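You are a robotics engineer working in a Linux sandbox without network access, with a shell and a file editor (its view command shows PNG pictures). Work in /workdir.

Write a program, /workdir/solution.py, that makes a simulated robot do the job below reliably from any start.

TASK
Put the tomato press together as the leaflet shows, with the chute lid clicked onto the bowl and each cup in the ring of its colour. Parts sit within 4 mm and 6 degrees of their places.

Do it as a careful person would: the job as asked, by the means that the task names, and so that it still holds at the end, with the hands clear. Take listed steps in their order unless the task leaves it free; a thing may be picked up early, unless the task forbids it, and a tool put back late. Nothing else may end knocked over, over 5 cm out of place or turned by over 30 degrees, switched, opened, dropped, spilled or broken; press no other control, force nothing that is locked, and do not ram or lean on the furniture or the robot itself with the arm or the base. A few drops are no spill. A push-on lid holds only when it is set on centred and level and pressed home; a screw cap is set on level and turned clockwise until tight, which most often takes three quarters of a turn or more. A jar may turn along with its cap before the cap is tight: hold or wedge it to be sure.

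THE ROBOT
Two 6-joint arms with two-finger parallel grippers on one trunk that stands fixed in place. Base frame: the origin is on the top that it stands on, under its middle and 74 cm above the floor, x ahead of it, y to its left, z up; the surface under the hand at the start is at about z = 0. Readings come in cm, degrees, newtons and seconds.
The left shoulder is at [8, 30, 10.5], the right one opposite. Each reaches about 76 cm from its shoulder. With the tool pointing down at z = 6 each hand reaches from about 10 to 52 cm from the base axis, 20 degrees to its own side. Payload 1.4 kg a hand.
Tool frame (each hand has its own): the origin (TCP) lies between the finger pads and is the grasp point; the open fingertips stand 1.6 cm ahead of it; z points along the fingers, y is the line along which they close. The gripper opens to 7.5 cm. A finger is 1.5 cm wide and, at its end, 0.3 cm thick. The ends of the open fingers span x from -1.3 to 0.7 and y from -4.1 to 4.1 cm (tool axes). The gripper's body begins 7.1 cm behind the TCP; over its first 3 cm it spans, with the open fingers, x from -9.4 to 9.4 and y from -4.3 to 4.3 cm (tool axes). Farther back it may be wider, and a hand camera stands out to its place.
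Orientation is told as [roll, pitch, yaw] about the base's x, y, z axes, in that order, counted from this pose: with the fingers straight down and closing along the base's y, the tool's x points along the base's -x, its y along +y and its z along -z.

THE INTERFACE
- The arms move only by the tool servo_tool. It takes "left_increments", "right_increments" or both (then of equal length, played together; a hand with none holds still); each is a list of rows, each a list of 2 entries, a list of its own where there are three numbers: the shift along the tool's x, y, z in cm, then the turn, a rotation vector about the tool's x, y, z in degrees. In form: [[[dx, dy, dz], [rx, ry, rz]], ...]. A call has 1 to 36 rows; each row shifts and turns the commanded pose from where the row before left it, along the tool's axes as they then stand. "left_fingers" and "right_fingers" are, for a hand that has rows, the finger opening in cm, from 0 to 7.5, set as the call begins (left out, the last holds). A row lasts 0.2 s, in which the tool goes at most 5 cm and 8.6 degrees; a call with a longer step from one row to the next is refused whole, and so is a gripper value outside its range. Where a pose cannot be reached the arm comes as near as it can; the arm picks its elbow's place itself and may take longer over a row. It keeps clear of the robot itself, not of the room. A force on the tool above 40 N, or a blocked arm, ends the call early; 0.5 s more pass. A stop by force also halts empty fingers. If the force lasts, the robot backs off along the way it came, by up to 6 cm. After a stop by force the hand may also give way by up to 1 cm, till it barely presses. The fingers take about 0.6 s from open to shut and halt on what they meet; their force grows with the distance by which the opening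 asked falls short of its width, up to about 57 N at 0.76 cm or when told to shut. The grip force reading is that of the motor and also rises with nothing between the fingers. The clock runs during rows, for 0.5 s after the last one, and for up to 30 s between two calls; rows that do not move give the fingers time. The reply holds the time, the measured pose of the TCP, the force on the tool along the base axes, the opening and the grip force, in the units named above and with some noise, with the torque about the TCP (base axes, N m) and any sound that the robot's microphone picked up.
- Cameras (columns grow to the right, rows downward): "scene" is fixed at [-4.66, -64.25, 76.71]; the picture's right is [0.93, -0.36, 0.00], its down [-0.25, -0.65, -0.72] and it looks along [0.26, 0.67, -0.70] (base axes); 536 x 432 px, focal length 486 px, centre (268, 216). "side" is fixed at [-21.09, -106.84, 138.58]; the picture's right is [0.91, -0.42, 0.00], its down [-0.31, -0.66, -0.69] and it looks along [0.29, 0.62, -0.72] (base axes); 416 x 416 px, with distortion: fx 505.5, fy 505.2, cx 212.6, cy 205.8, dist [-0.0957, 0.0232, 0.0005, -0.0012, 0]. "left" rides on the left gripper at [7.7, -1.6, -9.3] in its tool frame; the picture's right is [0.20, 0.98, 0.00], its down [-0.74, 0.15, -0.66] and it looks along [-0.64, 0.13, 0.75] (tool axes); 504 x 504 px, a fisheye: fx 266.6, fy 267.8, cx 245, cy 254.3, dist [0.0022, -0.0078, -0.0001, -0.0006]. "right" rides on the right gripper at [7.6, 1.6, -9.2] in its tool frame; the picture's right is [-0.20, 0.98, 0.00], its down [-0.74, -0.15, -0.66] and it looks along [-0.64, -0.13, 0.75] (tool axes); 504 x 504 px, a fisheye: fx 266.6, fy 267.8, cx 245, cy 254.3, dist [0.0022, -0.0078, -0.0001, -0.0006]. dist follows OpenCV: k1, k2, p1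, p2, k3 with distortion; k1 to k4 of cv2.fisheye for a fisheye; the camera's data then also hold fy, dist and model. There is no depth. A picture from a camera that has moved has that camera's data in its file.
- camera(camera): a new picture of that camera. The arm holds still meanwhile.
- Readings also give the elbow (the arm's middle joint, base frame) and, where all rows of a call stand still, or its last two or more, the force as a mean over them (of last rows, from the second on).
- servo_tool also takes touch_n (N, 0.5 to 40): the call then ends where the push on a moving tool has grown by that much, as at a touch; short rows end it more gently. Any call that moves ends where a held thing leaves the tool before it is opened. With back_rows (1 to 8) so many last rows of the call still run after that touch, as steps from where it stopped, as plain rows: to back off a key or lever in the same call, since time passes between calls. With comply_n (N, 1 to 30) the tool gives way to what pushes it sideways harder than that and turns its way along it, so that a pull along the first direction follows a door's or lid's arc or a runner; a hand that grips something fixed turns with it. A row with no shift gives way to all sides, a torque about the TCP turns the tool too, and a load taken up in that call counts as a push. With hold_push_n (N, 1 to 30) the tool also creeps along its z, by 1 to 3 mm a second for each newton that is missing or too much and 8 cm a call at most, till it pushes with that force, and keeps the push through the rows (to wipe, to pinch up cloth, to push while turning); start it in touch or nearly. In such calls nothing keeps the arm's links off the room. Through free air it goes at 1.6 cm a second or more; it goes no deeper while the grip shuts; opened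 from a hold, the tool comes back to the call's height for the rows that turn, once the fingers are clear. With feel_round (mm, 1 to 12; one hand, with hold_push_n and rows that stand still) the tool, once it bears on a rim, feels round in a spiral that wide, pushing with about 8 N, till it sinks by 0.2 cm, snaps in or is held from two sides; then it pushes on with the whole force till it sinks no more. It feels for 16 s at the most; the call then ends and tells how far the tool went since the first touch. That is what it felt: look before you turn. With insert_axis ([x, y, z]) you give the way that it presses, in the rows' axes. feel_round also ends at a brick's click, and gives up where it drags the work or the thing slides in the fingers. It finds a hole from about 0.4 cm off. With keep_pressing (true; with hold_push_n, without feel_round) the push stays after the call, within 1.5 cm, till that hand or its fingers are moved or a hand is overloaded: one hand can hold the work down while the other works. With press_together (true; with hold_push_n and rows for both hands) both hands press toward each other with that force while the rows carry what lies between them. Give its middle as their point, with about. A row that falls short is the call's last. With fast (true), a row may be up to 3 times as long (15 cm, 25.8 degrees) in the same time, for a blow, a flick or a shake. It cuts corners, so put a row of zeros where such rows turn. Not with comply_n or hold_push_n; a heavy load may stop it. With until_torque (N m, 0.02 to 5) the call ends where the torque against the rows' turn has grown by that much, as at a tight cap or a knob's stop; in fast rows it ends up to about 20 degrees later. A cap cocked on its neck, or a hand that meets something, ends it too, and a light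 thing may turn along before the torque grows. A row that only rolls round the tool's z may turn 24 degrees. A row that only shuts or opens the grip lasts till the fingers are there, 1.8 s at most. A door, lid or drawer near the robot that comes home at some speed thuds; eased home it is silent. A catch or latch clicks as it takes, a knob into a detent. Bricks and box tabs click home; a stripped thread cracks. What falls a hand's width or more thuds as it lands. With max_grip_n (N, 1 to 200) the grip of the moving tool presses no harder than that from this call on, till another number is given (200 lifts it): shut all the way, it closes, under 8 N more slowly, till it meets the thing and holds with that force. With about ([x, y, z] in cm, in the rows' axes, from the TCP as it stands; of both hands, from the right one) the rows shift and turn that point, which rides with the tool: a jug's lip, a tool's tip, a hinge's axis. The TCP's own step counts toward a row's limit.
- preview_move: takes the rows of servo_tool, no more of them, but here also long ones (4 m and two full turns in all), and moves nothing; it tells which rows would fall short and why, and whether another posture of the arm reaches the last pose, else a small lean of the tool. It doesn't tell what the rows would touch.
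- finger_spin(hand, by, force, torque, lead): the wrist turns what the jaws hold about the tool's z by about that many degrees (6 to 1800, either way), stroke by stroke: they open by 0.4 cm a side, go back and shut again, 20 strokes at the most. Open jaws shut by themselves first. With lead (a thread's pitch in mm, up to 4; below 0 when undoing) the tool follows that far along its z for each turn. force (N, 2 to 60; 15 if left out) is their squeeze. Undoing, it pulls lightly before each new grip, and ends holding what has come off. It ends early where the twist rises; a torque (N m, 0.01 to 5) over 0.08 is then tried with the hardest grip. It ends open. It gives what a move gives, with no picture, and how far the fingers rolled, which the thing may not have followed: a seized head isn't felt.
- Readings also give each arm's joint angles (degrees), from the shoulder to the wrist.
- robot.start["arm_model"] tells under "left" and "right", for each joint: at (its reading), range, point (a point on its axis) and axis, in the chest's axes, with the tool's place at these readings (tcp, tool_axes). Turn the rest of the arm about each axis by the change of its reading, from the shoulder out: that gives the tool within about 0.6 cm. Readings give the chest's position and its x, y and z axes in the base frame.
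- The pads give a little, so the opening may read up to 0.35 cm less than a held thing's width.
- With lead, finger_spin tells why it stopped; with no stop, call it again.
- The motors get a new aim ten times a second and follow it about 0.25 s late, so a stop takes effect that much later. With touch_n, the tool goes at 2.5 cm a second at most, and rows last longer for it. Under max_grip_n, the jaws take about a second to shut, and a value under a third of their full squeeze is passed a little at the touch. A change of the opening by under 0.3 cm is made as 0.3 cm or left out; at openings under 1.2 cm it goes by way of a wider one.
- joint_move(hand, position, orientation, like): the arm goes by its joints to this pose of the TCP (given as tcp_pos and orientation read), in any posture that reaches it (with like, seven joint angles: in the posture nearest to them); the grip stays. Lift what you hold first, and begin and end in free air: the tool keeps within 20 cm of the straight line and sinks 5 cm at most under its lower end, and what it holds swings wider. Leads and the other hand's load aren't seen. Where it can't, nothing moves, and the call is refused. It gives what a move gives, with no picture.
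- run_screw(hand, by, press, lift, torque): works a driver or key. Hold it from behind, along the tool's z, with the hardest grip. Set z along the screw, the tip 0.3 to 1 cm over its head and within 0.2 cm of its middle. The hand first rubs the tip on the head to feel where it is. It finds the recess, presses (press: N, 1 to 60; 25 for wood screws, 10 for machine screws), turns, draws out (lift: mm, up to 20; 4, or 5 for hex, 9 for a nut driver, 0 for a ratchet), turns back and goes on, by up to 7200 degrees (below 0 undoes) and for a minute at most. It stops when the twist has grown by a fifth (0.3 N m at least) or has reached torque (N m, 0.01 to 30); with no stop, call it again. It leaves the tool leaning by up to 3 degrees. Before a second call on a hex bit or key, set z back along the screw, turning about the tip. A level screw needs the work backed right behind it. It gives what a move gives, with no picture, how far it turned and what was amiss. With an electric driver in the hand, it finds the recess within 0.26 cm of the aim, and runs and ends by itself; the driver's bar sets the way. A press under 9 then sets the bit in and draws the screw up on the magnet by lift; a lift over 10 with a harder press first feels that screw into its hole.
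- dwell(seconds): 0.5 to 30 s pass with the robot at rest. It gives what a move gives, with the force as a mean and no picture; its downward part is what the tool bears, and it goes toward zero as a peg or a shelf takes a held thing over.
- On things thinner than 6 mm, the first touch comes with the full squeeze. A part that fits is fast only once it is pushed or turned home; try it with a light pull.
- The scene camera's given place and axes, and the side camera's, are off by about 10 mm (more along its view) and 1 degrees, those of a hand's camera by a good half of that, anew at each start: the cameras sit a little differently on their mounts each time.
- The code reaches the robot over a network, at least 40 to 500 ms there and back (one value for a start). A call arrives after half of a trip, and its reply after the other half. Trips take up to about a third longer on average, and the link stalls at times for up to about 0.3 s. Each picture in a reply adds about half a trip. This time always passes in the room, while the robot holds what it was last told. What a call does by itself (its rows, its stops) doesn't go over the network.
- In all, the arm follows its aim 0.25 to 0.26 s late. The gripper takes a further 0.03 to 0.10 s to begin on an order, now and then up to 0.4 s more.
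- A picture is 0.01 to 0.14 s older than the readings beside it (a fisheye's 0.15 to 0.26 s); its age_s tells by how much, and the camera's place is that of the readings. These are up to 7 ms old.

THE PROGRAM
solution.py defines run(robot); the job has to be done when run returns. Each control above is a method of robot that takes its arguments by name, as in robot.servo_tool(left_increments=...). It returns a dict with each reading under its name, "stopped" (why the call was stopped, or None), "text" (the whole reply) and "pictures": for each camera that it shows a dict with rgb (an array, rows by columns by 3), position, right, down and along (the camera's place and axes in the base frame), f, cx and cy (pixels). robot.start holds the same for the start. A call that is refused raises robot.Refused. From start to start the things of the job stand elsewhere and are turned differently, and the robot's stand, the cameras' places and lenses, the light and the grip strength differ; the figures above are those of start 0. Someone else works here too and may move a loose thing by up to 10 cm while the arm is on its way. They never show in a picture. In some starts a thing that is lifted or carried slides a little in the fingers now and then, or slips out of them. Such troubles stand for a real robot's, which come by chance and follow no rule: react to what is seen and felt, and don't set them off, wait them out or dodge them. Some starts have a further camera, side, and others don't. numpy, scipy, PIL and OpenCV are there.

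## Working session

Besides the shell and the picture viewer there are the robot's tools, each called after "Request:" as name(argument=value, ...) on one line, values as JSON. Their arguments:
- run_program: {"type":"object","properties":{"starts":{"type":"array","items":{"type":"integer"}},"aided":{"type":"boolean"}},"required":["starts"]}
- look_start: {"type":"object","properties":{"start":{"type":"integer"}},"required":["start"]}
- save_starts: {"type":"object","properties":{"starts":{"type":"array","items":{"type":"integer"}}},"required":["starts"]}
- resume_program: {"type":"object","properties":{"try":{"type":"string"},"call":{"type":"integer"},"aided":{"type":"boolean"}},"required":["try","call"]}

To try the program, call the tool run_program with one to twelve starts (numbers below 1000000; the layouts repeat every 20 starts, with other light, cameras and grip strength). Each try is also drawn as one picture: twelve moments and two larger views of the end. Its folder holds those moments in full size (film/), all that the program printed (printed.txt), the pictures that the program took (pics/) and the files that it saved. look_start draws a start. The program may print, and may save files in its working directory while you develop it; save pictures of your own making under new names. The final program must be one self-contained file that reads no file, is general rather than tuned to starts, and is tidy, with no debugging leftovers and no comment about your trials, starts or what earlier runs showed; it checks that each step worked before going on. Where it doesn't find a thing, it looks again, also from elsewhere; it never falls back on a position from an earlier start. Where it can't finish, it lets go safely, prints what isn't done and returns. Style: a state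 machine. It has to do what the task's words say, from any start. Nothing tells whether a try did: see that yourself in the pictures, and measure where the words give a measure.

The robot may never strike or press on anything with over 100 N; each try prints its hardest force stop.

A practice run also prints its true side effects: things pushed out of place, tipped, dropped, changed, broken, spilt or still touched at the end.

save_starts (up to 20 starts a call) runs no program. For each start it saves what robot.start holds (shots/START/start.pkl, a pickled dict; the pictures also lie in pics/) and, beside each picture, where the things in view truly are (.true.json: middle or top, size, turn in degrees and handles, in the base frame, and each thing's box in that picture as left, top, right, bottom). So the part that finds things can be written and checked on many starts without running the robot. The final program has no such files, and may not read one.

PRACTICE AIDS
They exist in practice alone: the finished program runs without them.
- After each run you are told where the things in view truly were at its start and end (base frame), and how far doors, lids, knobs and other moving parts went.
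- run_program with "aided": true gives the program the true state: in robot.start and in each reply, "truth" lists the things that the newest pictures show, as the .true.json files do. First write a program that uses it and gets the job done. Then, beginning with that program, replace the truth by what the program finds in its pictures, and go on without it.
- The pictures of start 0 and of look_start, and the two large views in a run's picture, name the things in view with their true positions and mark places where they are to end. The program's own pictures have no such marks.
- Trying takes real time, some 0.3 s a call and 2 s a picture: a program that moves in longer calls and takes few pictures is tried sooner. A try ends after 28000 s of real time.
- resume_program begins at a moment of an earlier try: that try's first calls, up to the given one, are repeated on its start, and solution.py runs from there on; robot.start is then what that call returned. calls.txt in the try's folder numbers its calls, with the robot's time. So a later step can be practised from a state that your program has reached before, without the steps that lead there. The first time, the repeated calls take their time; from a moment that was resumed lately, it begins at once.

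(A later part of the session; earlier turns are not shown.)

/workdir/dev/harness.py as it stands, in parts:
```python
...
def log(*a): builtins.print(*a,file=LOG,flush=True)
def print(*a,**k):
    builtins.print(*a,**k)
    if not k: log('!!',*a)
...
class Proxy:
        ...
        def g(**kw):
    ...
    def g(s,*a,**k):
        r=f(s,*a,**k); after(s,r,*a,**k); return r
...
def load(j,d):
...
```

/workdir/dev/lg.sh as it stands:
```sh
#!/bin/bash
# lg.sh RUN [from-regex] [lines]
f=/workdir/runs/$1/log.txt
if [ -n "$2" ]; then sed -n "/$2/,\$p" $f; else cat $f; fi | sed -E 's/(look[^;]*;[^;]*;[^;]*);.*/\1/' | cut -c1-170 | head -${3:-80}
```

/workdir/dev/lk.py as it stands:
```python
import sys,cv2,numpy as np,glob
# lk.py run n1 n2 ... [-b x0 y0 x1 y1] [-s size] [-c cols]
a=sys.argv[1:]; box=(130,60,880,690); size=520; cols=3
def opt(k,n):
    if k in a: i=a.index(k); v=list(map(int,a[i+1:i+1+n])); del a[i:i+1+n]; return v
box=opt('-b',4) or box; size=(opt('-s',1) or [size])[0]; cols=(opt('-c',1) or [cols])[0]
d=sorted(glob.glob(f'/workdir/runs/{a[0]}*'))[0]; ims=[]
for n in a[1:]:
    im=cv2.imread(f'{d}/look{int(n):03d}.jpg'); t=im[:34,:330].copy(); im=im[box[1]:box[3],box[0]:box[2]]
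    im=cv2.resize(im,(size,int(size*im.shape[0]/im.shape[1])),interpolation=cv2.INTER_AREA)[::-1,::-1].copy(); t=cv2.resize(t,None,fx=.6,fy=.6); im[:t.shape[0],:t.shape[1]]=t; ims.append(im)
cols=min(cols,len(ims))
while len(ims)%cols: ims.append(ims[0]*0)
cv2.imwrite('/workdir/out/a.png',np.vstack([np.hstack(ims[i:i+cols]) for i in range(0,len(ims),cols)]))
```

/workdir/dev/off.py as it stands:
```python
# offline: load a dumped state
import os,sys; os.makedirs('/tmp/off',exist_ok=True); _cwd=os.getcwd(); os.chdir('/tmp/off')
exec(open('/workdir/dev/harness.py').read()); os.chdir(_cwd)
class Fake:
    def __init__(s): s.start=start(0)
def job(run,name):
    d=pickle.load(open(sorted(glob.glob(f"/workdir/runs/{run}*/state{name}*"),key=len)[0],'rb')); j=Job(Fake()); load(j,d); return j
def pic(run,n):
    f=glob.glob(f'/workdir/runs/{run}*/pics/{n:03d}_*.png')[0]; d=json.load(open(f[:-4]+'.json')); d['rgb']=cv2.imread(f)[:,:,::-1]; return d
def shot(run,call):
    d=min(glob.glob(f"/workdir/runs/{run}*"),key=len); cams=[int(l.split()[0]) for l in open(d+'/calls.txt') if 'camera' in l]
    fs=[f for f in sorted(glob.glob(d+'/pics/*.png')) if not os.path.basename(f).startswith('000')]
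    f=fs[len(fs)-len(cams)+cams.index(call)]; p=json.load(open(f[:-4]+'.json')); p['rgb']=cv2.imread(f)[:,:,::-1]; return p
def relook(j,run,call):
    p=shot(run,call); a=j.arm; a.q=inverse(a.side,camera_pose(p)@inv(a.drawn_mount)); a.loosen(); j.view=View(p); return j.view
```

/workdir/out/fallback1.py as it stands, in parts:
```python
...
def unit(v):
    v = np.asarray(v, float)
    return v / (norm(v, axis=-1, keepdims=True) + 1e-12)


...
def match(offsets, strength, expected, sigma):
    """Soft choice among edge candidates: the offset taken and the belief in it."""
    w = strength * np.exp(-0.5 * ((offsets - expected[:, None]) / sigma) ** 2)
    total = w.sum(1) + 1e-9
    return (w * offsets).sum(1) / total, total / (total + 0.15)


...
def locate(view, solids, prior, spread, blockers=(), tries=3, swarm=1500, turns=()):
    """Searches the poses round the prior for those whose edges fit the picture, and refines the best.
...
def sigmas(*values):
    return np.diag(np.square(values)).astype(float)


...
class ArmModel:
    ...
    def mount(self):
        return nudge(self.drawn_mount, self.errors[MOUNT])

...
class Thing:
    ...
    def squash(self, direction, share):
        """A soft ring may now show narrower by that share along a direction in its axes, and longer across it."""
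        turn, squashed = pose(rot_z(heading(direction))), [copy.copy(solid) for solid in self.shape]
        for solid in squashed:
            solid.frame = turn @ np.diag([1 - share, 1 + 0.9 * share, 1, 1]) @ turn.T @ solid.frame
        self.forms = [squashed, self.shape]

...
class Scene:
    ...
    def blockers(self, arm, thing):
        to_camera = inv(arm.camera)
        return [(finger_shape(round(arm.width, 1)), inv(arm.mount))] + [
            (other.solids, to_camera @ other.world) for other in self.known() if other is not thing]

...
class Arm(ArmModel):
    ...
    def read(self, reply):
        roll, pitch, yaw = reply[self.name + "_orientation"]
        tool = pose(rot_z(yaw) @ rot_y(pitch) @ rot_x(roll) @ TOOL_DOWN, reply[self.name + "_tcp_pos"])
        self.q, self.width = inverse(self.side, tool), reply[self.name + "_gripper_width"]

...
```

View /workdir/out/a.png

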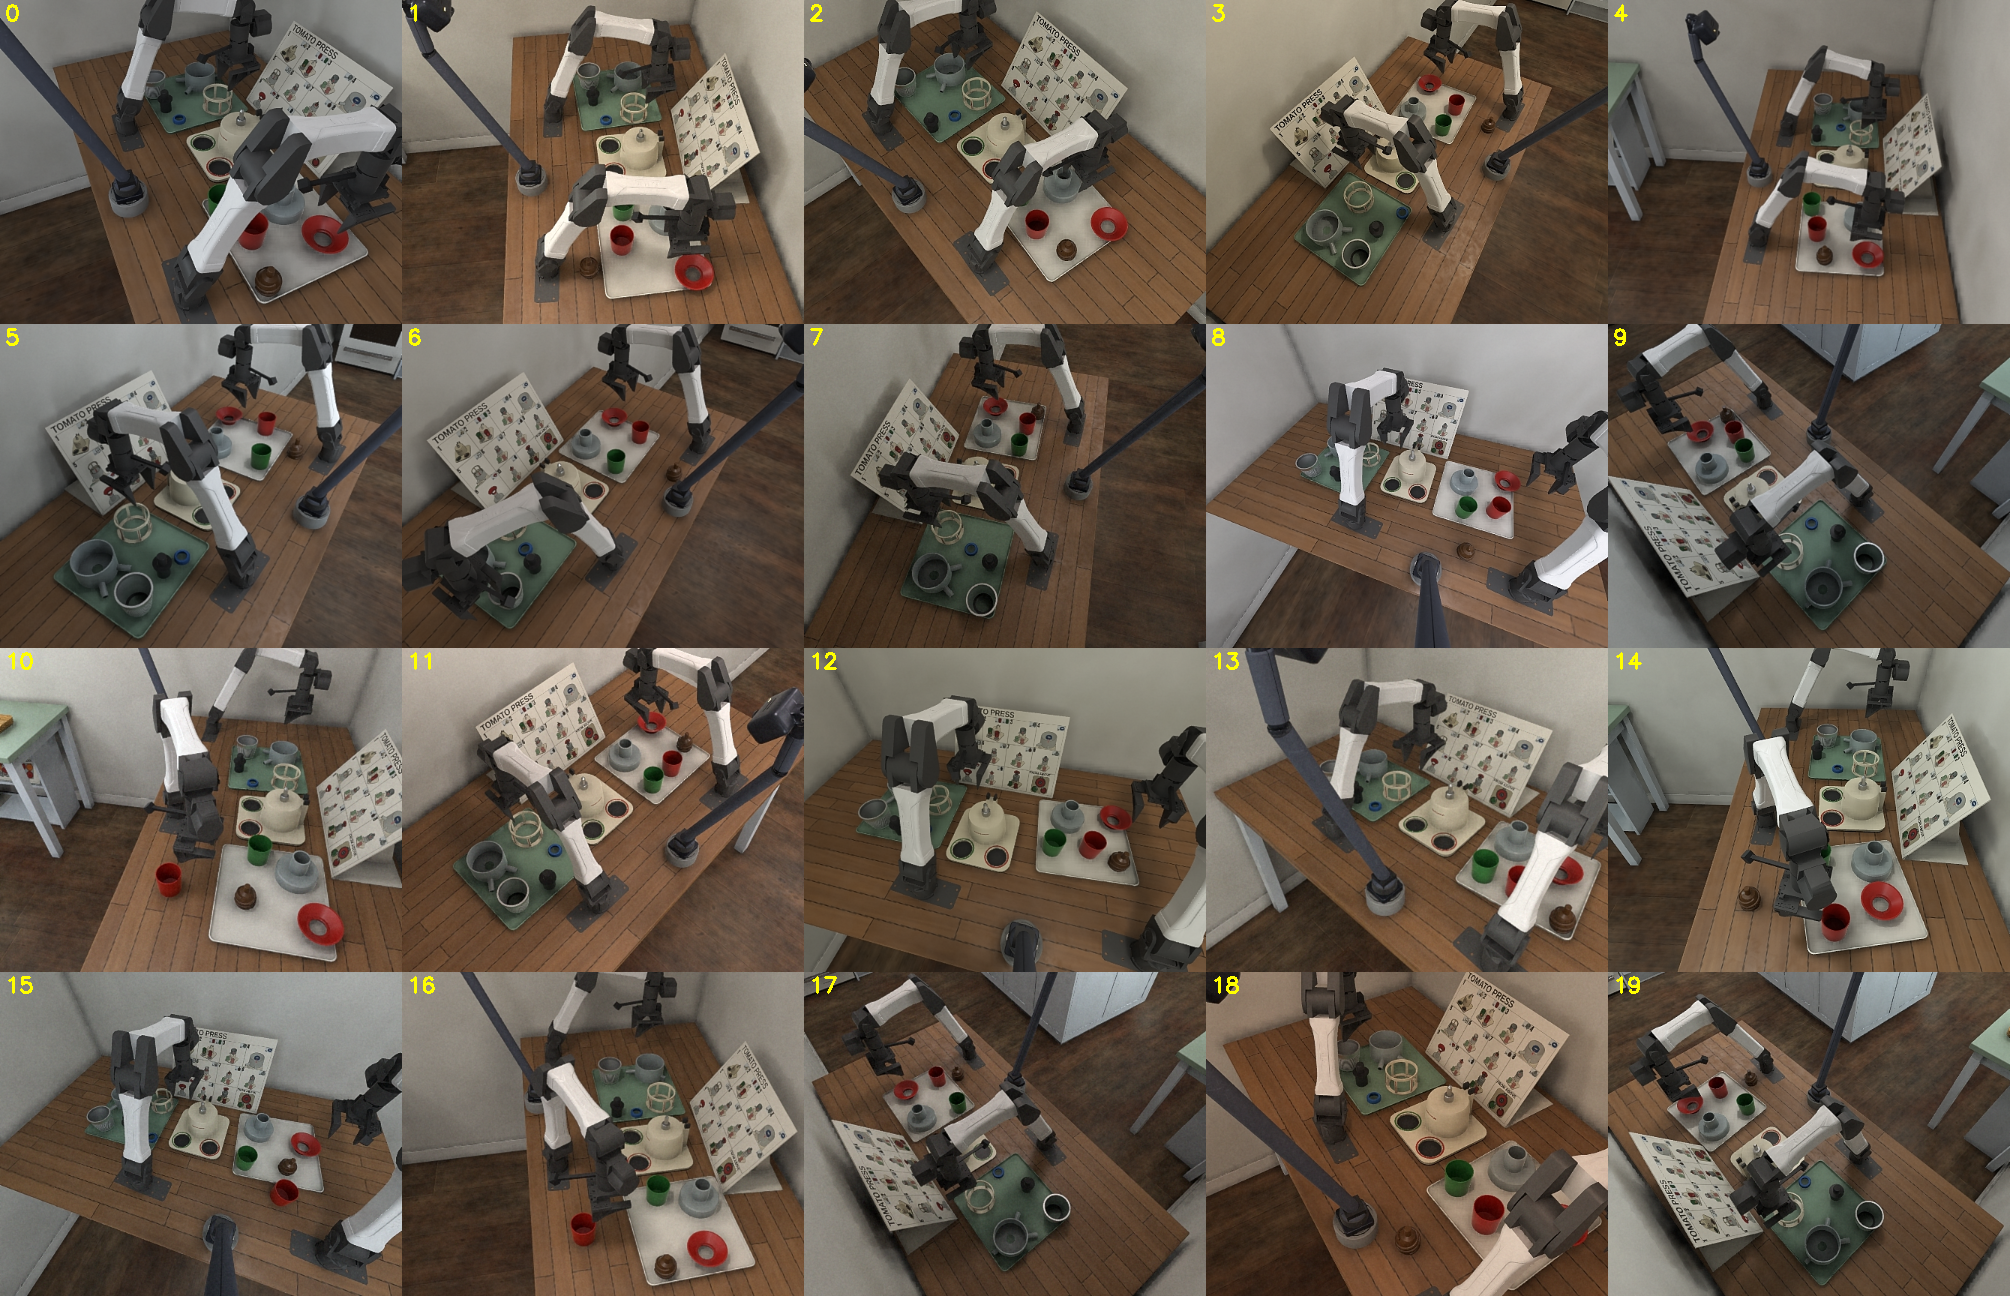

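```bash
cd /workdir && for f in runs/01[0-5]*/log.txt; do grep -H -n "left the tool\|isn't in the fingers\|slid in the" $f | cut -c1-200; done; ls runs | wc -l; for s in 9 18 19; do echo == $s; dev/lg.sh 015_start$s '^choose.*seal' 200 | sed '/^choose.*cage/,$d' | grep -v "^    move\|plan " | cut -c1-150 | head -60; done
```

```text
runs/013_start16/log.txt:202:!! seal: it isn't in the fingers
runs/013_start16/log.txt:258:!! seal: it isn't in the fingers
runs/013_start3/log.txt:240:!! seal: it isn't in the fingers
runs/014_start5/log.txt:468:    ## servo_tool {} stopped in row 13 (left hand): the held thing left the tool; the commanded pose is now the measured one
runs/014_start5/log.txt:469:!! pusher: the arm was stopped: stopped in row 13 (left hand): the held thing left the tool; the commanded pose is now the measured one
runs/014_start5/log.txt:480:!! pusher: it isn't in the fingers
runs/015_start6/log.txt:123:    ## servo_tool {} stopped in row 8 (left hand): the held thing left the tool; the commanded pose is now the measured one
runs/015_start6/log.txt:124:!! bowl: the arm was stopped: stopped in row 8 (left hand): the held thing left the tool; the commanded pose is now the measured one
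runs/015_start6/log.txt:135:!! bowl: it isn't in the fingers
runs/015_start9/log.txt:204:    ## servo_tool {} stopped in row 9 (left hand): the held thing left the tool; the commanded pose is now the measured one
runs/015_start9/log.txt:205:!! seal: the arm was stopped: stopped in row 9 (left hand): the held thing left the tool; the commanded pose is now the measured one
50
== 9
choose #75 seal 421s
reach #75 seal 422s
  look19#77 l True seal 0.83/105 d0.54 a0.3; green cup 0.87/47 d0.22 a1.0; red cup 0.57/15 d0.14 a0.3
     truth -18.98 -9.19 1.00 [0.4, 1.6] tilt 0 yaw 117.0 | est -18.89 -9.25 0.93 yaw -94
grasp #77 seal 436s
  look20#79 l True seal 0.78/107 d0.20 a0.2; green cup 0.88/48 d0.05 a0.4; red cup 0.61/15 d0.11 a0.2
     truth -18.98 -9.19 1.00 [0.4, 1.6] tilt 0 yaw 117.0 | est -18.87 -9.25 0.93 yaw -94
    fingers 4.20 -> 4.18 0.3
  look21#85 l True seal 0.68/94 d0.49 a2.5; green cup 0.86/39 d0.04 a0.3; base 0.79/141 d0.12 a0.2
     inhand 0.07 0.38 -0.17 2.16 -0.48 0.07 | off seat -18.48 -9.38 -8.32 tilt 2.5 yaw -93.8
     truth -18.98 -9.19 3.00 [2.4, 3.6] tilt 0 yaw 117.0 | est -18.50 -9.37 2.68 yaw -94
carry #85 seal 459s
  look22#87 l True seal 0.55/94 d0.02 a0.2; green cup 0.66/52 d0.20 a0.3; red cup 0.60/92 d0.36 a0.2
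     inhand 0.07 0.37 -0.18 2.00 -0.34 0.07 | off seat -0.06 0.02 7.19 tilt 0.1 yaw -9.7
     truth -0.21 -0.28 18.50 [17.8, 19.2] tilt 2 yaw -159.0 | est -0.06 0.02 18.19 yaw -10
enter #87 seal 479s
  look23#90 l True seal 0.71/73 d0.08 a0.6; green cup 0.87/65 d0.19 a0.5; red cup 0.67/112 d0.23 a0.2
     inhand 0.06 0.33 -0.13 1.49 -0.23 0.07 | off seat -0.06 -0.03 2.18 tilt 0.5 yaw -9.7
     truth -0.21 -0.28 13.50 [12.8, 14.2] tilt 2 yaw -159.0 | est -0.06 -0.03 13.18 yaw -10
lower #93 seal 501s
release #97 seal 515s
    fingers 5.24 -> 5.26 0.0
check #99 seal 520s
  look24#100 l True seal 0.62/70 d0.42 a2.3; green cup 0.84/55 d0.10 a0.2; red cup 0.64/101 d0.21 a0.1
     off seat 0.01 0.08 0.51 tilt 2.4 yaw -10.0
     truth -0.31 -0.27 11.80 [10.2, 13.5] tilt 21 yaw -165.0 | est 0.00 0.06 11.51 yaw -10
!! seal: it doesn't sit right
choose #100 seal 528s
reach #100 seal 530s
  look25#102 l True seal 0.79/71 d0.32 a18.1; green cup 0.76/120 d0.29 a0.1; red cup 0.78/42 d0.17 a0.2
     off seat -0.17 -0.13 0.68 tilt 20.3 yaw -11.8
     truth -0.31 -0.27 11.80 [10.2, 13.5] tilt 21 yaw -165.0 | est -0.31 -0.29 11.64 yaw -12
grasp #102 seal 545s
  look26#104 l True seal 0.69/41 d0.15 a0.7; green cup 0.68/110 d0.13 a0.2; red cup 0.76/44 d0.11 a0.3
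     off seat -0.14 -0.16 0.75 tilt 20.8 yaw -12.0
     truth -0.31 -0.27 11.80 [10.2, 13.5] tilt 21 yaw -165.0 | est -0.28 -0.31 11.71 yaw -12
    fingers 4.20 -> 4.33 9.4
    ## servo_tool {} stopped in row 9 (left hand): the held thing left the tool; the commanded pose is now the measured one
!! seal: the arm was stopped: stopped in row 9 (left hand): the held thing left the tool; the commanded pose is now the measured one
recover #109 seal 561s
  look27#111 l True seal 0.72/109 d0.17 a5.3; green cup 0.79/114 d0.15 a0.2; red cup 0.68/42 d0.13 a0.2
     inhand 0.06 0.06 -0.17 12.32 -8.47 0.77 | off seat -0.09 -0.11 6.51 tilt 16.2 yaw -10.3
     truth -0.21 -0.28 17.70 [16.2, 19.2] tilt 18 yaw -163.0 | est -0.20 -0.23 17.48 yaw -10
carry #111 seal 568s
  look28#113 l True seal 0.67/108 d0.02 a0.2; green cup 0.65/59 d0.30 a0.3; red cup 0.60/91 d0.17 a0.3
     inhand 0.07 0.06 -0.17 12.36 -8.65 1.29 | off seat -0.02 -0.16 6.92 tilt 0.1 yaw -88.9
     truth -0.20 -0.18 18.10 [17.3, 18.8] tilt 4 yaw 118.0 | est -0.02 -0.16 17.92 yaw -89
enter #113 seal 586s
  look29#116 l True seal 0.76/96 d0.09 a4.1; green cup 0.80/79 d0.20 a0.7; red cup 0.64/94 d0.17 a0.3
     inhand 0.06 0.02 -0.09 15.91 -6.66 1.76 | off seat -0.14 -0.16 2.19 tilt 4.1 yaw -89.8
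     truth -0.20 -0.18 13.30 [12.5, 14.0] tilt 4 yaw 117.0 | est -0.17 -0.19 13.19 yaw -90
lower #120 seal 615s
feel #122 seal 621s
!! seal: it doesn't go onto its seat
enter #127 seal 642s
  look30#129 l True seal 0.84/98 d0.01 a0.3; green cup 0.76/88 d0.11 a0.5; red cup 0.62/90 d0.15 a0.2
     inhand 0.07 0.02 -0.09 15.68 -6.85 1.72 | off seat -0.13 -0.07 2.39 tilt 0.3 yaw -90.0
     truth -0.20 -0.08 13.50 [12.9, 14.1] tilt 0 yaw 117.0 | est -0.13 -0.07 13.39 yaw -90
lower #133 seal 662s
feel #135 seal 667s
== 18
choose #78 seal 455s
reach #78 seal 459s
  look19#80 l True seal 0.84/111 d1.93 a0.4; green cup 0.86/54 d0.30 a1.0; base 0.71/81 d0.27 a0.0
     truth -22.70 -12.02 1.00 [0.4, 1.6] tilt 0 yaw -1.0 | est -21.82 -12.31 0.91 yaw -49
grasp #80 seal 481s
  look20#82 l True seal 0.79/68 d0.82 a0.1; green cup 0.92/42 d0.08 a0.3; base 0.75/68 d0.07 a0.0
     truth -22.70 -12.02 1.00 [0.4, 1.6] tilt 0 yaw -1.0 | est -22.57 -11.98 0.86 yaw -49
!! seal: the fingers met it
reach #88 seal 508s
  look21#90 l True seal 0.70/65 d0.22 a0.2; green cup 0.92/36 d0.03 a0.1; base 0.75/67 d0.07 a0.0
     truth -22.70 -12.02 1.00 [0.4, 1.6] tilt 0 yaw -1.0 | est -22.54 -11.99 0.84 yaw -49
grasp #90 seal 514s
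  look22#92 l True seal 0.89/15 d0.09 a0.0; green cup 0.80/33 d0.09 a0.1; base 0.75/68 d0.01 a0.0
     truth -22.70 -12.02 1.00 [0.4, 1.6] tilt 0 yaw -1.0 | est -22.55 -12.00 0.86 yaw -49
    fingers 4.20 -> 4.21 1.3
  look23#99 l True seal 0.57/22 d0.04 a1.3; green cup 0.56/30 d0.11 a0.1; base 0.76/54 d0.16 a0.1
     inhand 0.01 -0.09 -0.05 -1.32 -0.26 -0.01 | off seat -22.68 -11.79 -8.40 tilt 1.4 yaw -49.2
     truth -22.79 -11.72 2.70 [2.0, 3.3] tilt 0 yaw -3.0 | est -22.67 -11.78 2.60 yaw -49
carry #99 seal 541s
  look24#102 l False seal 0.20/98 d0.10 a4.5 MISS; green cup 0.76/49 d0.26 a0.2; red cup 0.66/51 d0.21 a0.2
     inhand 0.01 -0.09 -0.05 -1.32 -0.26 -0.01 | off seat -0.48 0.71 7.13 tilt 0.2 yaw 10.5
     truth -22.79 -11.72 1.00 [0.4, 1.6] tilt 0 yaw -5.0 | est -0.48 0.70 18.13 yaw 11
lost #102 seal 557s
!! seal: it left the fingers over its seat
release #102 seal 557s
    fingers 5.24 -> 5.29 0.1
    ## servo_tool {} left hand out of reach, approached as far as the arm can: row 5 (row 5: joint 4 at its end (1 is at the shoulder); short by 0.6 c
!! seal: the arm was stopped: out of reach
recover #104 seal 561s
  look25#106 l None red cup 0.49/19 d0.19 a0.2 MISS; base 0.79/111 d0.12 a0.0; bowl 0.82/263 d0.09 a0.2
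     off seat 0.00 0.00 0.00 tilt 0.0 yaw 10.5
     truth -22.79 -11.72 1.00 [0.4, 1.6] tilt 0 yaw -5.0 | est 0.00 -0.00 11.00 yaw 11
choose #106 seal 569s
reach #106 seal 572s
  look26#108 l False seal 0.31/49 d0.20 a0.7 MISS; green cup 0.85/69 d0.20 a0.6; red cup 0.70/85 d0.13 a0.2
     off seat -0.00 0.00 0.00 tilt 0.0 yaw 10.5
     truth -22.79 -11.72 1.00 [0.4, 1.6] tilt 0 yaw -5.0 | est -0.00 -0.00 11.00 yaw 11
!! seal: it isn't where it was
seek #108 seal 583s
    find seal False 
  look27#110 l None green cup 0.71/82 d0.25 a0.2; red cup 0.75/72 d0.07 a0.2; base 0.76/244 d0.10 a0.1
    find seal True 23.39 41.03 0.26
choose #110 seal 602s
reach #110 seal 603s
  look28#112 l True seal 0.84/61 d0.12 a0.0; seal 0.82/100 d0.14 a0.1; green cup 0.72/26 d0.06 a0.2
     truth -22.79 -11.72 1.00 [0.4, 1.6] tilt 0 yaw -5.0 | est -22.75 -11.76 0.94 yaw -45
grasp #112 seal 617s
  look29#114 l True seal 0.82/107 d0.23 a0.1; green cup 0.77/23 d0.04 a0.2; base 0.82/119 d0.04 a0.1
     truth -22.79 -11.72 1.00 [0.4, 1.6] tilt 0 yaw -5.0 | est -22.73 -11.72 0.93 yaw -45
    fingers 4.20 -> 4.16 0.6
  look30#121 l True seal 0.71/106 d0.08 a2.2; green cup 0.74/42 d0.06 a0.3; base 0.80/133 d0.05 a0.1
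     inhand -0.01 0.10 -0.24 -2.16 -0.09 -0.05 | off seat -22.68 -11.76 -8.35 tilt 2.2 yaw -44.5
     truth -22.79 -11.82 2.80 [2.1, 3.4] tilt 1 yaw -5.0 | est -22.67 -11.74 2.65 yaw -44
carry #121 seal 638s
  look31#123 l True seal 0.72/103 d0.07 a0.6; green cup 0.84/31 d0.25 a0.1; red cup 0.71/92 d0.14 a0.2
     inhand 0.01 0.05 -0.21 -2.74 -0.11 0.30 | off seat 0.48 0.30 6.57 tilt 0.6 yaw -39.6
     truth 0.47 0.28 17.60 [16.9, 18.4] tilt 3 yaw -1.0 | est 0.47 0.31 17.57 yaw -40
enter #123 seal 656s
  look32#127 l True seal 0.72/73 d0.02 a0.8; green cup 0.89/49 d0.25 a0.3; red cup 0.79/112 d0.12 a0.4
     inhand 0.00 0.07 -0.22 -2.10 -0.21 0.26 | off seat 0.18 0.00 2.07 tilt 0.9 yaw -40.3
== 19
choose #80 seal 488s
reach #80 seal 490s
  look19#82 l True seal 0.85/107 d0.53 a0.6; green cup 0.85/87 d0.27 a1.1; red cup 0.74/41 d0.14 a0.5
     truth -16.79 -6.64 1.00 [0.4, 1.6] tilt 0 yaw -89.0 | est -16.74 -6.71 0.99 yaw -100
grasp #82 seal 506s
  look20#84 l True seal 0.84/107 d0.08 a0.0; green cup 0.80/91 d0.11 a0.3; red cup 0.74/40 d0.05 a0.2
     truth -16.79 -6.64 1.00 [0.4, 1.6] tilt 0 yaw -89.0 | est -16.73 -6.71 1.00 yaw -100
    fingers 4.20 -> 4.18 0.1
  look21#89 l True seal 0.77/105 d0.16 a1.9; green cup 0.83/86 d0.07 a0.2; red cup 0.57/35 d0.03 a0.1
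     inhand -0.01 -0.03 -0.05 -1.75 1.00 -0.19 | off seat -16.72 -6.80 -8.22 tilt 1.7 yaw -100.1
     truth -16.79 -6.64 2.80 [2.2, 3.4] tilt 0 yaw -90.0 | est -16.70 -6.81 2.78 yaw -100
carry #89 seal 534s
  look22#91 l False seal 0.21/95 d0.03 a0.2 MISS; green cup 0.80/27 d0.16 a0.1; red cup 0.77/66 d0.20 a0.1
     inhand -0.01 -0.03 -0.05 -1.75 1.00 -0.19 | off seat 0.39 -0.10 6.90 tilt 0.3 yaw -20.9
     truth -16.69 -6.64 1.00 [0.4, 1.6] tilt 0 yaw -96.0 | est 0.39 -0.10 17.90 yaw -21
lost #91 seal 553s
!! seal: it left the fingers over its seat
release #91 seal 553s
    fingers 5.24 -> 5.28 0.0
check #93 seal 557s
  look23#94 l False seal 0.32/84 d0.45 a2.1 MISS; red cup 0.65/38 d0.21 a0.2; base 0.81/125 d0.05 a0.1
     off seat 0.00 0.00 -0.00 tilt 0.0 yaw -20.9
     truth -16.69 -6.64 1.00 [0.4, 1.6] tilt 0 yaw -96.0 | est 0.00 0.00 11.00 yaw -21
  look24#96 l False seal 0.40/65 d0.26 a1.2 MISS; base 0.72/51 d0.12 a0.3; bowl 0.84/157 d0.04 a0.2
     off seat 0.00 0.00 0.00 tilt 0.0 yaw -20.9
     truth -16.69 -6.64 1.00 [0.4, 1.6] tilt 0 yaw -96.0 | est -0.00 -0.00 11.00 yaw -21
!! seal: it isn't to be seen on its seat
seek #96 seal 571s
    find seal False 
  look25#98 l None green cup 0.72/76 d0.36 a0.3; red cup 0.78/62 d0.07 a0.2; base 0.73/212 d0.06 a0.2
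    find seal True 27.64 24.42 0.26
choose #98 seal 580s
reach #98 seal 581s
  look26#100 l True seal 0.83/62 d0.93 a0.0; seal 0.85/107 d0.24 a0.2; green cup 0.85/88 d0.09 a0.4
     truth -16.69 -6.64 1.00 [0.4, 1.6] tilt 0 yaw -96.0 | est -16.60 -6.81 1.01 yaw -91
grasp #100 seal 592s
  look27#102 l True seal 0.85/107 d0.14 a0.1; green cup 0.82/91 d0.04 a0.2; red cup 0.70/40 d0.01 a0.1
     truth -16.69 -6.64 1.00 [0.4, 1.6] tilt 0 yaw -96.0 | est -16.58 -6.81 0.99 yaw -91
    fingers 4.20 -> 4.18 1.6
  look28#107 l True seal 0.76/96 d0.26 a0.5; green cup 0.85/71 d0.05 a0.2; red cup 0.62/31 d0.01 a0.1
     inhand -0.03 0.04 -0.21 0.61 -0.03 -0.22 | off seat -16.47 -6.99 -8.40 tilt 0.7 yaw -91.6
     truth -16.71 -6.84 2.70 [2.1, 3.3] tilt 0 yaw -97.0 | est -16.48 -6.99 2.60 yaw -92
carry #107 seal 616s
  look29#109 l True seal 0.70/98 d0.15 a0.2; green cup 0.74/35 d0.24 a0.1; red cup 0.75/81 d0.16 a0.2
     inhand -0.02 0.03 -0.29 0.46 -0.05 -0.22 | off seat 0.35 -0.24 6.78 tilt 0.2 yaw -11.3
     truth 0.28 -0.41 17.90 [17.2, 18.5] tilt 1 yaw -17.0 | est 0.35 -0.24 17.78 yaw -11
enter #109 seal 639s
  look30#112 l True seal 0.79/68 d0.06 a0.1; green cup 0.86/34 d0.16 a0.0; red cup 0.78/75 d0.12 a0.2
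     inhand -0.02 0.02 -0.30 0.43 -0.00 -0.22 | off seat -0.08 0.12 2.14 tilt 0.0 yaw -9.8
     truth -0.08 0.11 13.20 [12.6, 13.8] tilt 1 yaw -15.0 | est -0.08 0.12 13.14 yaw -10
lower #113 seal 657s
release #114 seal 661s
    fingers 5.24 -> 5.22 0.1
check #116 seal 665s
  look31#117 l True seal 0.84/46 d0.19 a1.1; green cup 0.85/33 d0.08 a0.1; red cup 0.82/70 d0.17 a0.2
     off seat -0.03 -0.07 0.01 tilt 0.9 yaw -9.8
     truth 0.00 -0.09 11.10 [10.5, 11.7] tilt 0 yaw -15.0 | est -0.02 -0.07 11.01 yaw -10
```

```bash
cd /workdir && cat dev/inh.py; python - <<'E'
import glob,re,collections,numpy as np
D=collections.defaultdict(list)
for f in glob.glob('runs/01[45]*/log.txt'):
    part=st=None
    for l in open(f):
        m=re.match(r'(\w+) #\d+ (.*) \d+s',l)
        if m: st,part=m.groups()
        if 'inhand' in l and st=='enter': D[part].append([float(x) for x in l.split('|')[0].split()[1:]])
np.set_printoptions(precision=2,suppress=True,linewidth=150)
for k,v in D.items(): v=np.array(v); print(k,len(v),np.median(v,0),v.std(0))
E
python dev/lk.py 015_start9 20 21 22 23 -b 300 400 800 900 -s 480 -c 4
```

```text
# table: at each 'enter' look: estimate against truth
import sys,re,glob
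for d in sorted(sum((glob.glob(f'/workdir/runs/{a}*') for a in sys.argv[1:]),[])):
    L=open(d+'/log.txt').read().split('\n'); st=part=None
    for i,l in enumerate(L):
        m=re.match(r'(\w+) #\d+ (.*?) ?\d+s$',l)
        if m: st,part=m.groups()
        if st=='enter' and l.startswith('  look') and 'inhand' in L[i+1] and 'truth' in L[i+2]:
            g=[float(x) for x in L[i+1].split('|')[0].split()[1:]]; t=L[i+2].split(); tr=[float(x) for x in t[1:4]]; e=L[i+2].split('est')[1].split()
            sc=re.search(part.replace(' aside','')+r' ([\d.]+)/(\d+)',l)
            print(f'{d[-7:]:8s}{part:11s}',sc and sc.group(0).split()[-1],'inh',' '.join(f'{x:5.2f}' for x in g[:3]),' '.join(f'{x:5.1f}' for x in g[3:]),'| err',' '.join(f'{float(e[k])-tr[k]:5.2f}' for k in range(3)),'tilt',L[i+1].split('tilt')[1].split()[0],'true',t[t.index('tilt')+1],'dyaw',round((float(e[4])-float(t[t.index('yaw')+1])+30)%60-30) if part in('auger','bowl','cage') else '')
red cup 20 [ 0.18 -0.04  0.14 -1.48 -0.74 -0.01] [0.11 0.12 0.11 1.3  0.69 0.14]
green cup 20 [ 0.09  0.12  0.07  1.66 -0.04  0.01] [0.07 0.18 0.16 1.26 1.13 0.14]
bowl 20 [-0.04 -0.2   0.03 -0.73 -0.58 -1.62] [0.07 0.06 0.14 0.68 0.97 1.66]
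seal 27 [ 0.06  0.02 -0.09  0.57 -1.23  0.46] [0.07 0.1  0.12 6.93 2.84 0.73]
cage 20 [ 0.16  0.02  0.02  0.2  -0.02 -1.79] [0.12 0.13 0.1  0.41 0.3  2.02]
sieve 20 [ 0.08  0.22 -0.08  0.58  0.36 -0.07] [0.16 0.16 0.09 1.07 0.92 0.13]
auger 20 [-0.01  0.04 -0.14  0.3  -0.13  0.16] [0.16 0.09 0.17 0.91 1.11 2.07]
lid 20 [ 0.08  0.02 -0.06  0.26 -0.4   0.04] [0.08 0.02 0.15 0.18 0.24 0.13]
funnel 20 [ 0.05  0.06  0.03  0.35  0.54 -0.1 ] [0.08 0.11 0.08 0.81 0.43 0.12]
pusher 19 [ 0.02 -0.01 -0.01  0.29 -0.33  0.01] [0.09 0.1  0.17 0.51 0.5  0.15]
seal aside 3 [-0.18  0.09  0.13 -3.82 -4.94  0.07] [0.05 0.02 0.02 1.83 1.24 0.11]
bowl aside 1 [-0.04  0.11  0.03  0.    1.31 -1.18] [0. 0. 0. 0. 0. 0.]
```

View /workdir/out/a.png

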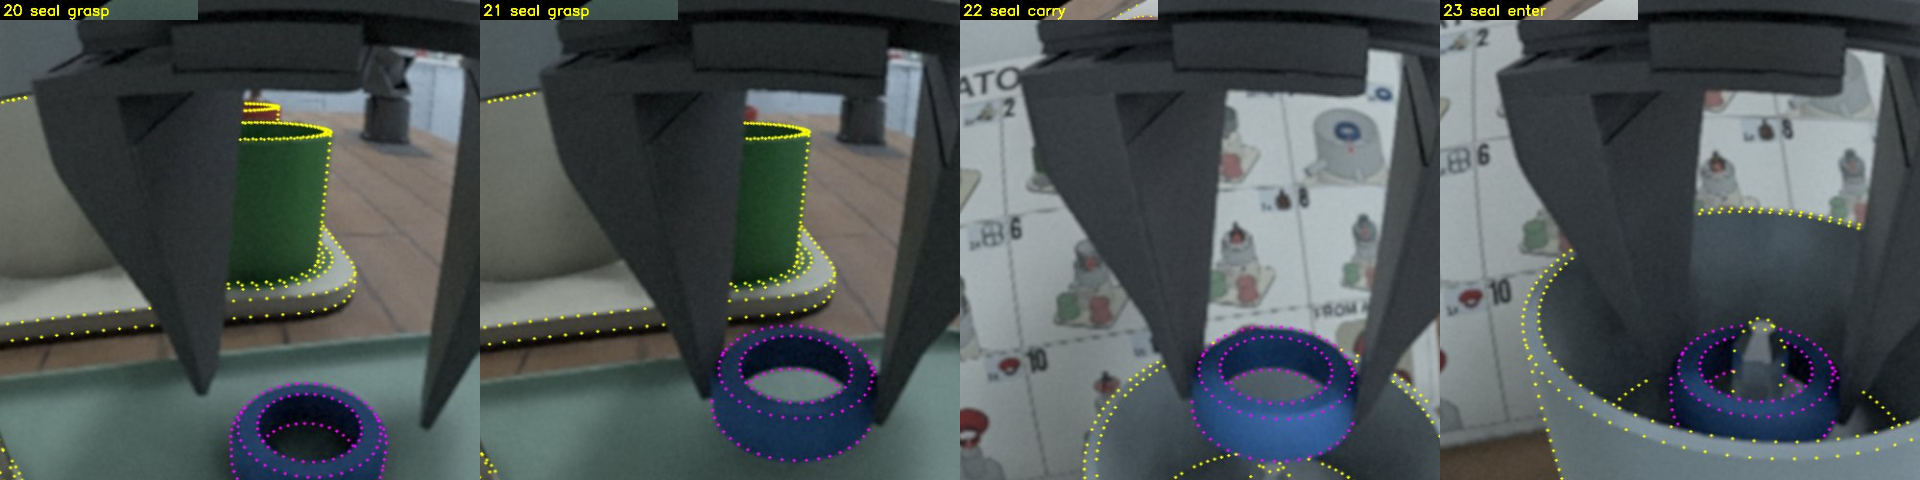

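```bash
cd /workdir && python dev/inh.py 014 015 | grep "seal " | cut -c1-140; for r in 014_start0 014_start1 014_start2 015_start11 015_start12 015_start13; do echo $r; dev/lg.sh $r '^grasp.*seal' 200 | sed '/^choose.*cage/,$d' | grep "truth\|fingers" | cut -c1-110; done
```

```text
_start0 seal        0.78/68 inh  0.04  0.20 -0.12  -0.2  -0.4   0.0 | err  0.06  0.03 -0.13 tilt 0.2 true 0 dyaw 
_start1 seal        0.63/69 inh  0.25  0.09  0.03   1.1  -2.5   0.1 | err -0.06 -0.13 -0.12 tilt 0.2 true 3 dyaw 
start10 seal        0.75/72 inh  0.07  0.07  0.11   0.7  -1.9  -0.2 | err -0.01 -0.09 -0.06 tilt 0.6 true 3 dyaw 
start16 seal        0.78/66 inh -0.08  0.02  0.01   0.6  -1.2  -0.6 | err  0.00 -0.06 -0.10 tilt 0.3 true 1 dyaw 
_start3 seal aside  0.71/93 inh -0.21  0.09  0.10  -1.0  -4.9  -0.1 | err  0.10  0.18 -0.20 tilt 0.1 true 1 dyaw 
_start3 seal        0.84/75 inh  0.12 -0.04  0.07  -0.1  -0.1  -0.0 | err  0.01 -0.01 -0.16 tilt 0.3 true 0 dyaw 
_start4 seal        0.74/82 inh -0.01 -0.01 -0.32  -0.0   0.3   0.7 | err  0.04  0.03 -0.12 tilt 3.2 true 3 dyaw 
_start5 seal aside  0.79/84 inh -0.10  0.05  0.15  -5.4  -6.3   0.2 | err  0.11  0.26 -0.31 tilt 4.7 true 4 dyaw 
_start5 seal        0.72/79 inh  0.03  0.10 -0.23   2.1  -0.2   0.4 | err  0.00 -0.05 -0.05 tilt 0.8 true 3 dyaw 
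_start7 seal        0.67/65 inh -0.07 -0.00  0.03  -0.8  -1.7   0.3 | err  0.08  0.01 -0.14 tilt 0.4 true 2 dyaw 
start11 seal        0.72/78 inh  0.08 -0.01 -0.20  -0.1  -3.0   0.5 | err  0.00 -0.07 -0.03 tilt 0.8 true 3 dyaw 
start12 seal        0.77/82 inh  0.15 -0.09  0.00   0.1  -0.3   0.5 | err  0.00  0.04 -0.18 tilt 3.4 true 3 dyaw 
start13 seal        0.58/53 inh -0.02 -0.03 -0.05  -0.9   0.2   0.7 | err -0.07  0.02 -0.10 tilt 0.0 true 1 dyaw 
start14 seal        0.79/71 inh -0.01 -0.02  0.04   1.9  -1.3   0.2 | err  0.00 -0.04 -0.15 tilt 0.7 true 2 dyaw 
start15 seal        0.72/65 inh  0.03  0.14 -0.00  -1.6   1.0   0.3 | err  0.05 -0.07 -0.08 tilt 0.4 true 2 dyaw 
start17 seal        0.74/70 inh -0.03 -0.09 -0.18  -1.7   0.2   0.9 | err  0.10 -0.11 -0.03 tilt 0.4 true 2 dyaw 
start18 seal        0.72/73 inh  0.00  0.07 -0.22  -2.1  -0.2   0.3 | err -0.08 -0.09 -0.13 tilt 0.9 true 3 dyaw 
start19 seal        0.79/68 inh -0.02  0.02 -0.30   0.4  -0.0  -0.2 | err  0.00  0.01 -0.06 tilt 0.0 true 1 dyaw 
start25 seal aside  0.75/83 inh -0.18  0.11  0.13  -3.8  -3.3   0.1 | err -0.10 -0.04 -0.07 tilt 0.4 true 1 dyaw 
start25 seal        0.68/65 inh  0.12 -0.01  0.07  -0.0  -2.8   0.6 | err -0.02 -0.03 -0.05 tilt 0.7 true 3 dyaw 
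_start6 seal        0.80/75 inh -0.02 -0.01 -0.07  -0.2  -0.5   0.1 | err  0.09 -0.00 -0.20 tilt 0.3 true 0 dyaw 
_start8 seal        0.68/42 inh  0.12  0.32 -0.31   0.6  -0.2   1.6 | err  0.14  0.02 -0.13 tilt 3.0 true 2 dyaw 
_start9 seal        0.71/73 inh  0.06  0.33 -0.13   1.5  -0.2   0.1 | err  0.15  0.25 -0.32 tilt 0.5 true 2 dyaw 
_start9 seal        0.76/96 inh  0.06  0.02 -0.09  15.9  -6.7   1.8 | err  0.03 -0.01 -0.11 tilt 4.1 true 4 dyaw 
_start9 seal        0.84/98 inh  0.07  0.02 -0.09  15.7  -6.8   1.7 | err  0.07  0.01 -0.11 tilt 0.3 true 0 dyaw 
_start9 seal        0.82/99 inh  0.07  0.02 -0.09  15.7  -6.9   1.7 | err -0.04  0.04 -0.06 tilt 1.4 true 1 dyaw 
_start9 seal        0.82/97 inh  0.07  0.02 -0.09  15.7  -6.9   1.7 | err  0.03 -0.06 -0.14 tilt 0.3 true 0 dyaw 
_start9 seal        0.74/95 inh  0.07  0.02 -0.09  15.7  -6.9   1.7 | err -0.01  0.00 -0.20 tilt 0.4 true 1 dyaw 
_start9 seal        0.84/97 inh  0.07  0.02 -0.10  15.7  -7.0   1.7 | err -0.03  0.02 -0.10 tilt 0.9 true 1 dyaw 
_start9 seal        0.50/93 inh  0.07  0.02 -0.10  15.7  -7.0   1.7 | err  0.01 -0.02 -0.16 tilt 0.4 true 1 dyaw 
014_start0
     truth -20.04 -11.42 1.00 [0.4, 1.6] tilt 0 yaw 0.0 | est -19.89 -11.65 0.94 yaw -86
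    fingers 4.20 -> 4.22 1.0
     truth -20.05 -11.62 2.80 [2.2, 3.5] tilt 0 yaw -1.0 | est -19.74 -11.85 2.68 yaw -86
     truth -0.02 -0.39 18.20 [17.6, 18.8] tilt 0 yaw 65.0 | est 0.03 -0.36 18.04 yaw -20
     truth 0.01 0.01 13.10 [12.5, 13.7] tilt 0 yaw 65.0 | est 0.07 0.04 12.97 yaw -20
    fingers 5.24 -> 5.24 0.0
     truth 0.01 0.01 11.10 [10.5, 11.7] tilt 0 yaw 65.0 | est 0.05 -0.02 10.93 yaw -20
014_start1
     truth -18.28 -9.24 1.00 [0.4, 1.6] tilt 0 yaw 69.0 | est -18.21 -9.31 0.89 yaw -95
    fingers 4.20 -> 4.18 0.2
     truth -18.28 -9.24 2.90 [2.3, 3.5] tilt 0 yaw 69.0 | est -18.21 -9.35 2.89 yaw -95
     truth -0.01 -0.29 17.80 [17.1, 18.6] tilt 2 yaw 14.0 | est 0.04 -0.36 17.76 yaw -150
     truth 0.11 -0.00 13.20 [12.4, 13.9] tilt 3 yaw 14.0 | est 0.05 -0.13 13.08 yaw -150
    fingers 5.24 -> 5.19 0.1
     truth 0.11 -0.00 11.10 [10.5, 11.7] tilt 0 yaw 14.0 | est 0.06 -0.03 10.97 yaw -150
014_start2
015_start11
     truth -19.33 -6.33 1.00 [0.4, 1.6] tilt 0 yaw -90.0 | est -19.30 -6.24 0.88 yaw -92
    fingers 4.20 -> 4.22 1.0
     truth -19.33 -6.43 2.80 [2.1, 3.4] tilt 0 yaw -89.0 | est -19.29 -6.31 2.72 yaw -91
     truth 0.19 -0.31 18.00 [17.3, 18.7] tilt 3 yaw -109.0 | est 0.21 -0.31 18.02 yaw -110
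     truth 0.10 -0.10 13.00 [12.3, 13.8] tilt 3 yaw -109.0 | est 0.10 -0.17 12.97 yaw -110
    fingers 5.24 -> 5.24 0.0
     truth 0.00 0.00 11.10 [10.5, 11.7] tilt 0 yaw -108.0 | est 0.07 0.05 10.93 yaw -110
015_start12
     truth -21.23 -4.99 1.00 [0.4, 1.6] tilt 0 yaw -103.0 | est -21.23 -5.16 0.83 yaw -51
    fingers 4.20 -> 4.19 0.1
     truth -21.33 -4.99 3.00 [2.4, 3.6] tilt 0 yaw -103.0 | est -21.32 -5.11 2.92 yaw -51
     truth 0.14 -0.30 18.00 [17.3, 18.8] tilt 3 yaw -132.0 | est 0.18 -0.33 17.87 yaw -79
     truth 0.15 -0.10 13.30 [12.5, 14.1] tilt 3 yaw -133.0 | est 0.15 -0.06 13.12 yaw -81
    fingers 5.24 -> 5.16 0.1
     truth -0.04 0.01 11.10 [10.5, 11.7] tilt 0 yaw -133.0 | est -0.04 0.01 10.87 yaw -80
015_start13
     truth -22.27 -11.45 1.00 [0.4, 1.6] tilt 0 yaw 0.0 | est -22.22 -11.60 0.93 yaw -72
    fingers 4.20 -> 4.21 1.1
     truth -22.28 -11.65 2.90 [2.3, 3.5] tilt 0 yaw 1.0 | est -21.98 -11.83 2.69 yaw -72
     truth 0.05 -0.20 18.10 [17.5, 18.7] tilt 0 yaw 43.0 | est 0.05 -0.17 18.04 yaw -30
     truth 0.15 -0.20 13.10 [12.5, 13.8] tilt 1 yaw 42.0 | est 0.08 -0.18 13.00 yaw -31
    fingers 5.24 -> 5.08 0.1
     truth 0.05 -0.10 11.10 [10.5, 11.7] tilt 0 yaw 44.0 | est 0.01 -0.04 10.97 yaw -30sed: can't read /workdir/runs/014_start2/log.txt: No such file or directory
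```

```bash
cd /workdir/dev && cat > t15.py <<'E'
from off import *
import re
np.set_printoptions(precision=2,suppress=True,linewidth=170)
for d in sorted(glob.glob('/workdir/runs/01[45]*')):
    run=os.path.basename(d); L=open(d+'/log.txt').read()
    m=re.search(r'carry #(\d+) seal \d+s',L)
    if not m: continue
    c=int(m.group(1)); j=job(run+'/..//'+run,f'{c:03d}_carry') if 0 else None
    dd=pickle.load(open(f'{d}/state{c:03d}_carry.pkl','rb')); j=Job(Fake()); load(j,dd)
    v=relook(j,run,c); t=j.part; a=j.arm; S=j.scene
    ideal=inv(j.plan.grip); out=[]
    for share in (0,.02,.04,.055,.07):
        t.squash(ideal[1,:3],share); form=t.forms[0]
        M=inv(a.mount)@ideal
        f=locate(v,form,M,sigmas(.3,.3,.25,3,3,.1),S.blockers(a,t))
        p=(a.mount@f.pose)[:3,3]-ideal[:3,3]; g=gap(ideal,a.mount@f.pose)
        fw=unit(np.cross(ideal[:3,2],[0,1,0]))
        out.append(f'{f.score:.2f} {p@fw:5.2f} {p[1]:5.2f} {p@ideal[:3,2]:5.2f} {np.linalg.norm(g[3:5]):.0f}')
    print(run[2:],a.width,' | '.join(out),flush=True)
E
python t15.py
```

```text
4_start0 4.22 0.74 -0.29  0.05 -0.18 1 | 0.72 -0.16  0.04 -0.09 1 | 0.71 -0.03  0.01  0.00 2 | 0.67  0.05 -0.00  0.06 3 | 0.63  0.14 -0.02  0.13 5
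4_start1 4.18 0.65 -0.21  0.07 -0.28 0 | 0.69  0.01  0.05 -0.13 1 | 0.72  0.17  0.02 -0.02 2 | 0.73  0.28  0.01  0.06 3 | 0.71  0.39 -0.01  0.14 4
4_start10 4.14 0.72 -0.31 -0.09 -0.14 1 | 0.75 -0.12 -0.06 -0.03 0 | 0.78  0.00 -0.05  0.06 1 | 0.78  0.10 -0.04  0.12 2 | 0.74  0.21 -0.02  0.20 3
4_start16 4.16 0.74 -0.51 -0.06 -0.28 3 | 0.80 -0.38 -0.05 -0.19 2 | 0.82 -0.23 -0.04 -0.08 1 | 0.79 -0.11 -0.02  0.00 1 | 0.75 -0.02 -0.02  0.07 2
4_start3 4.21 0.72  0.07  0.03  0.02 1 | 0.71  0.18  0.01  0.10 1 | 0.69  0.30  0.01  0.18 2 | 0.63  0.40 -0.02  0.24 3 | 0.58  0.46 -0.03  0.29 4
4_start4 4.21 0.67 -0.27  0.06 -0.17 2 | 0.72 -0.14  0.04 -0.08 0 | 0.75 -0.01  0.02  0.02 2 | 0.73  0.08  0.00  0.09 3 | 0.70  0.17 -0.02  0.17 4
4_start5 4.2 0.72 -0.29  0.10 -0.52 2 | 0.77 -0.18  0.08 -0.43 1 | 0.77 -0.04  0.06 -0.33 1 | 0.74  0.07  0.04 -0.25 2 | 0.69  0.16  0.02 -0.17 3
4_start7 4.18 0.71 -0.45  0.07 -0.21 1 | 0.73 -0.30  0.05 -0.11 0 | 0.76 -0.19  0.04 -0.04 1 | 0.77 -0.09  0.02  0.03 2 | 0.75  0.02  0.00  0.11 3
5_start11 4.22 0.70 -0.33  0.05 -0.49 1 | 0.74 -0.18  0.04 -0.37 0 | 0.76 -0.04  0.02 -0.25 2 | 0.74  0.06  0.01 -0.16 3 | 0.71  0.16 -0.00 -0.08 5
5_start12 4.19 0.68 -0.19  0.09 -0.32 1 | 0.72  0.01  0.06 -0.17 1 | 0.76  0.16  0.04 -0.05 2 | 0.76  0.27  0.02  0.04 3 | 0.71  0.36  0.00  0.12 4
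5_start13 4.21 0.73 -0.24  0.05 -0.23 1 | 0.73 -0.08  0.03 -0.14 0 | 0.71  0.05  0.02 -0.06 1 | 0.68  0.14  0.00 -0.00 2 | 0.64  0.24 -0.01  0.06 3
5_start14 4.21 0.73 -0.39 -0.05 -0.22 2 | 0.74 -0.26 -0.02 -0.13 1 | 0.77 -0.12 -0.01 -0.03 2 | 0.74 -0.02  0.01  0.05 3 | 0.71  0.09  0.02  0.13 4
5_start15 4.19 0.71 -0.55  0.07 -0.29 2 | 0.76 -0.45  0.06 -0.22 1 | 0.78 -0.33  0.04 -0.12 0 | 0.79 -0.22  0.02 -0.04 2 | 0.76 -0.12  0.00  0.03 3
5_start17 4.18 0.71 -0.34  0.05 -0.47 2 | 0.76 -0.18  0.04 -0.37 1 | 0.78 -0.04  0.02 -0.27 1 | 0.77  0.06  0.01 -0.19 2 | 0.73  0.16 -0.01 -0.12 3
5_start18 4.19 0.56 -0.00  0.04 -0.06 1 | 0.56  0.02  0.00 -0.07 1 | 0.59  0.03 -0.04 -0.07 2 | 0.54  0.04 -0.07 -0.08 2 | 0.57  0.05 -0.10 -0.09 3
5_start19 4.18 0.69 -0.35  0.06 -0.29 1 | 0.75 -0.22  0.04 -0.21 0 | 0.77 -0.08  0.02 -0.12 1 | 0.78  0.03  0.00 -0.05 2 | 0.75  0.15 -0.01  0.01 3
5_start25 4.22 0.72 -0.29  0.08 -0.21 1 | 0.76 -0.13  0.06 -0.09 1 | 0.78  0.02  0.03  0.01 2 | 0.77  0.13  0.01  0.09 3 | 0.74  0.24 -0.00  0.17 4
5_start6 4.23 0.70 -0.08  0.03 -0.12 0 | 0.72  0.05  0.02 -0.03 1 | 0.68  0.17 -0.00  0.06 3 | 0.65  0.26 -0.02  0.13 4 | 0.60  0.36 -0.03  0.21 5
5_start8 4.18 0.65 -0.64  0.08 -0.53 2 | 0.70 -0.48  0.05 -0.44 1 | 0.73 -0.30  0.03 -0.34 1 | 0.72 -0.17  0.02 -0.26 2 | 0.70 -0.08  0.00 -0.20 2
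5_start9 4.18 0.70 -0.48  0.07 -0.23 3 | 0.70 -0.34  0.06 -0.14 2 | 0.71 -0.20  0.03 -0.05 0 | 0.68 -0.09  0.02  0.03 1 | 0.64  0.02  0.00  0.10 2
```

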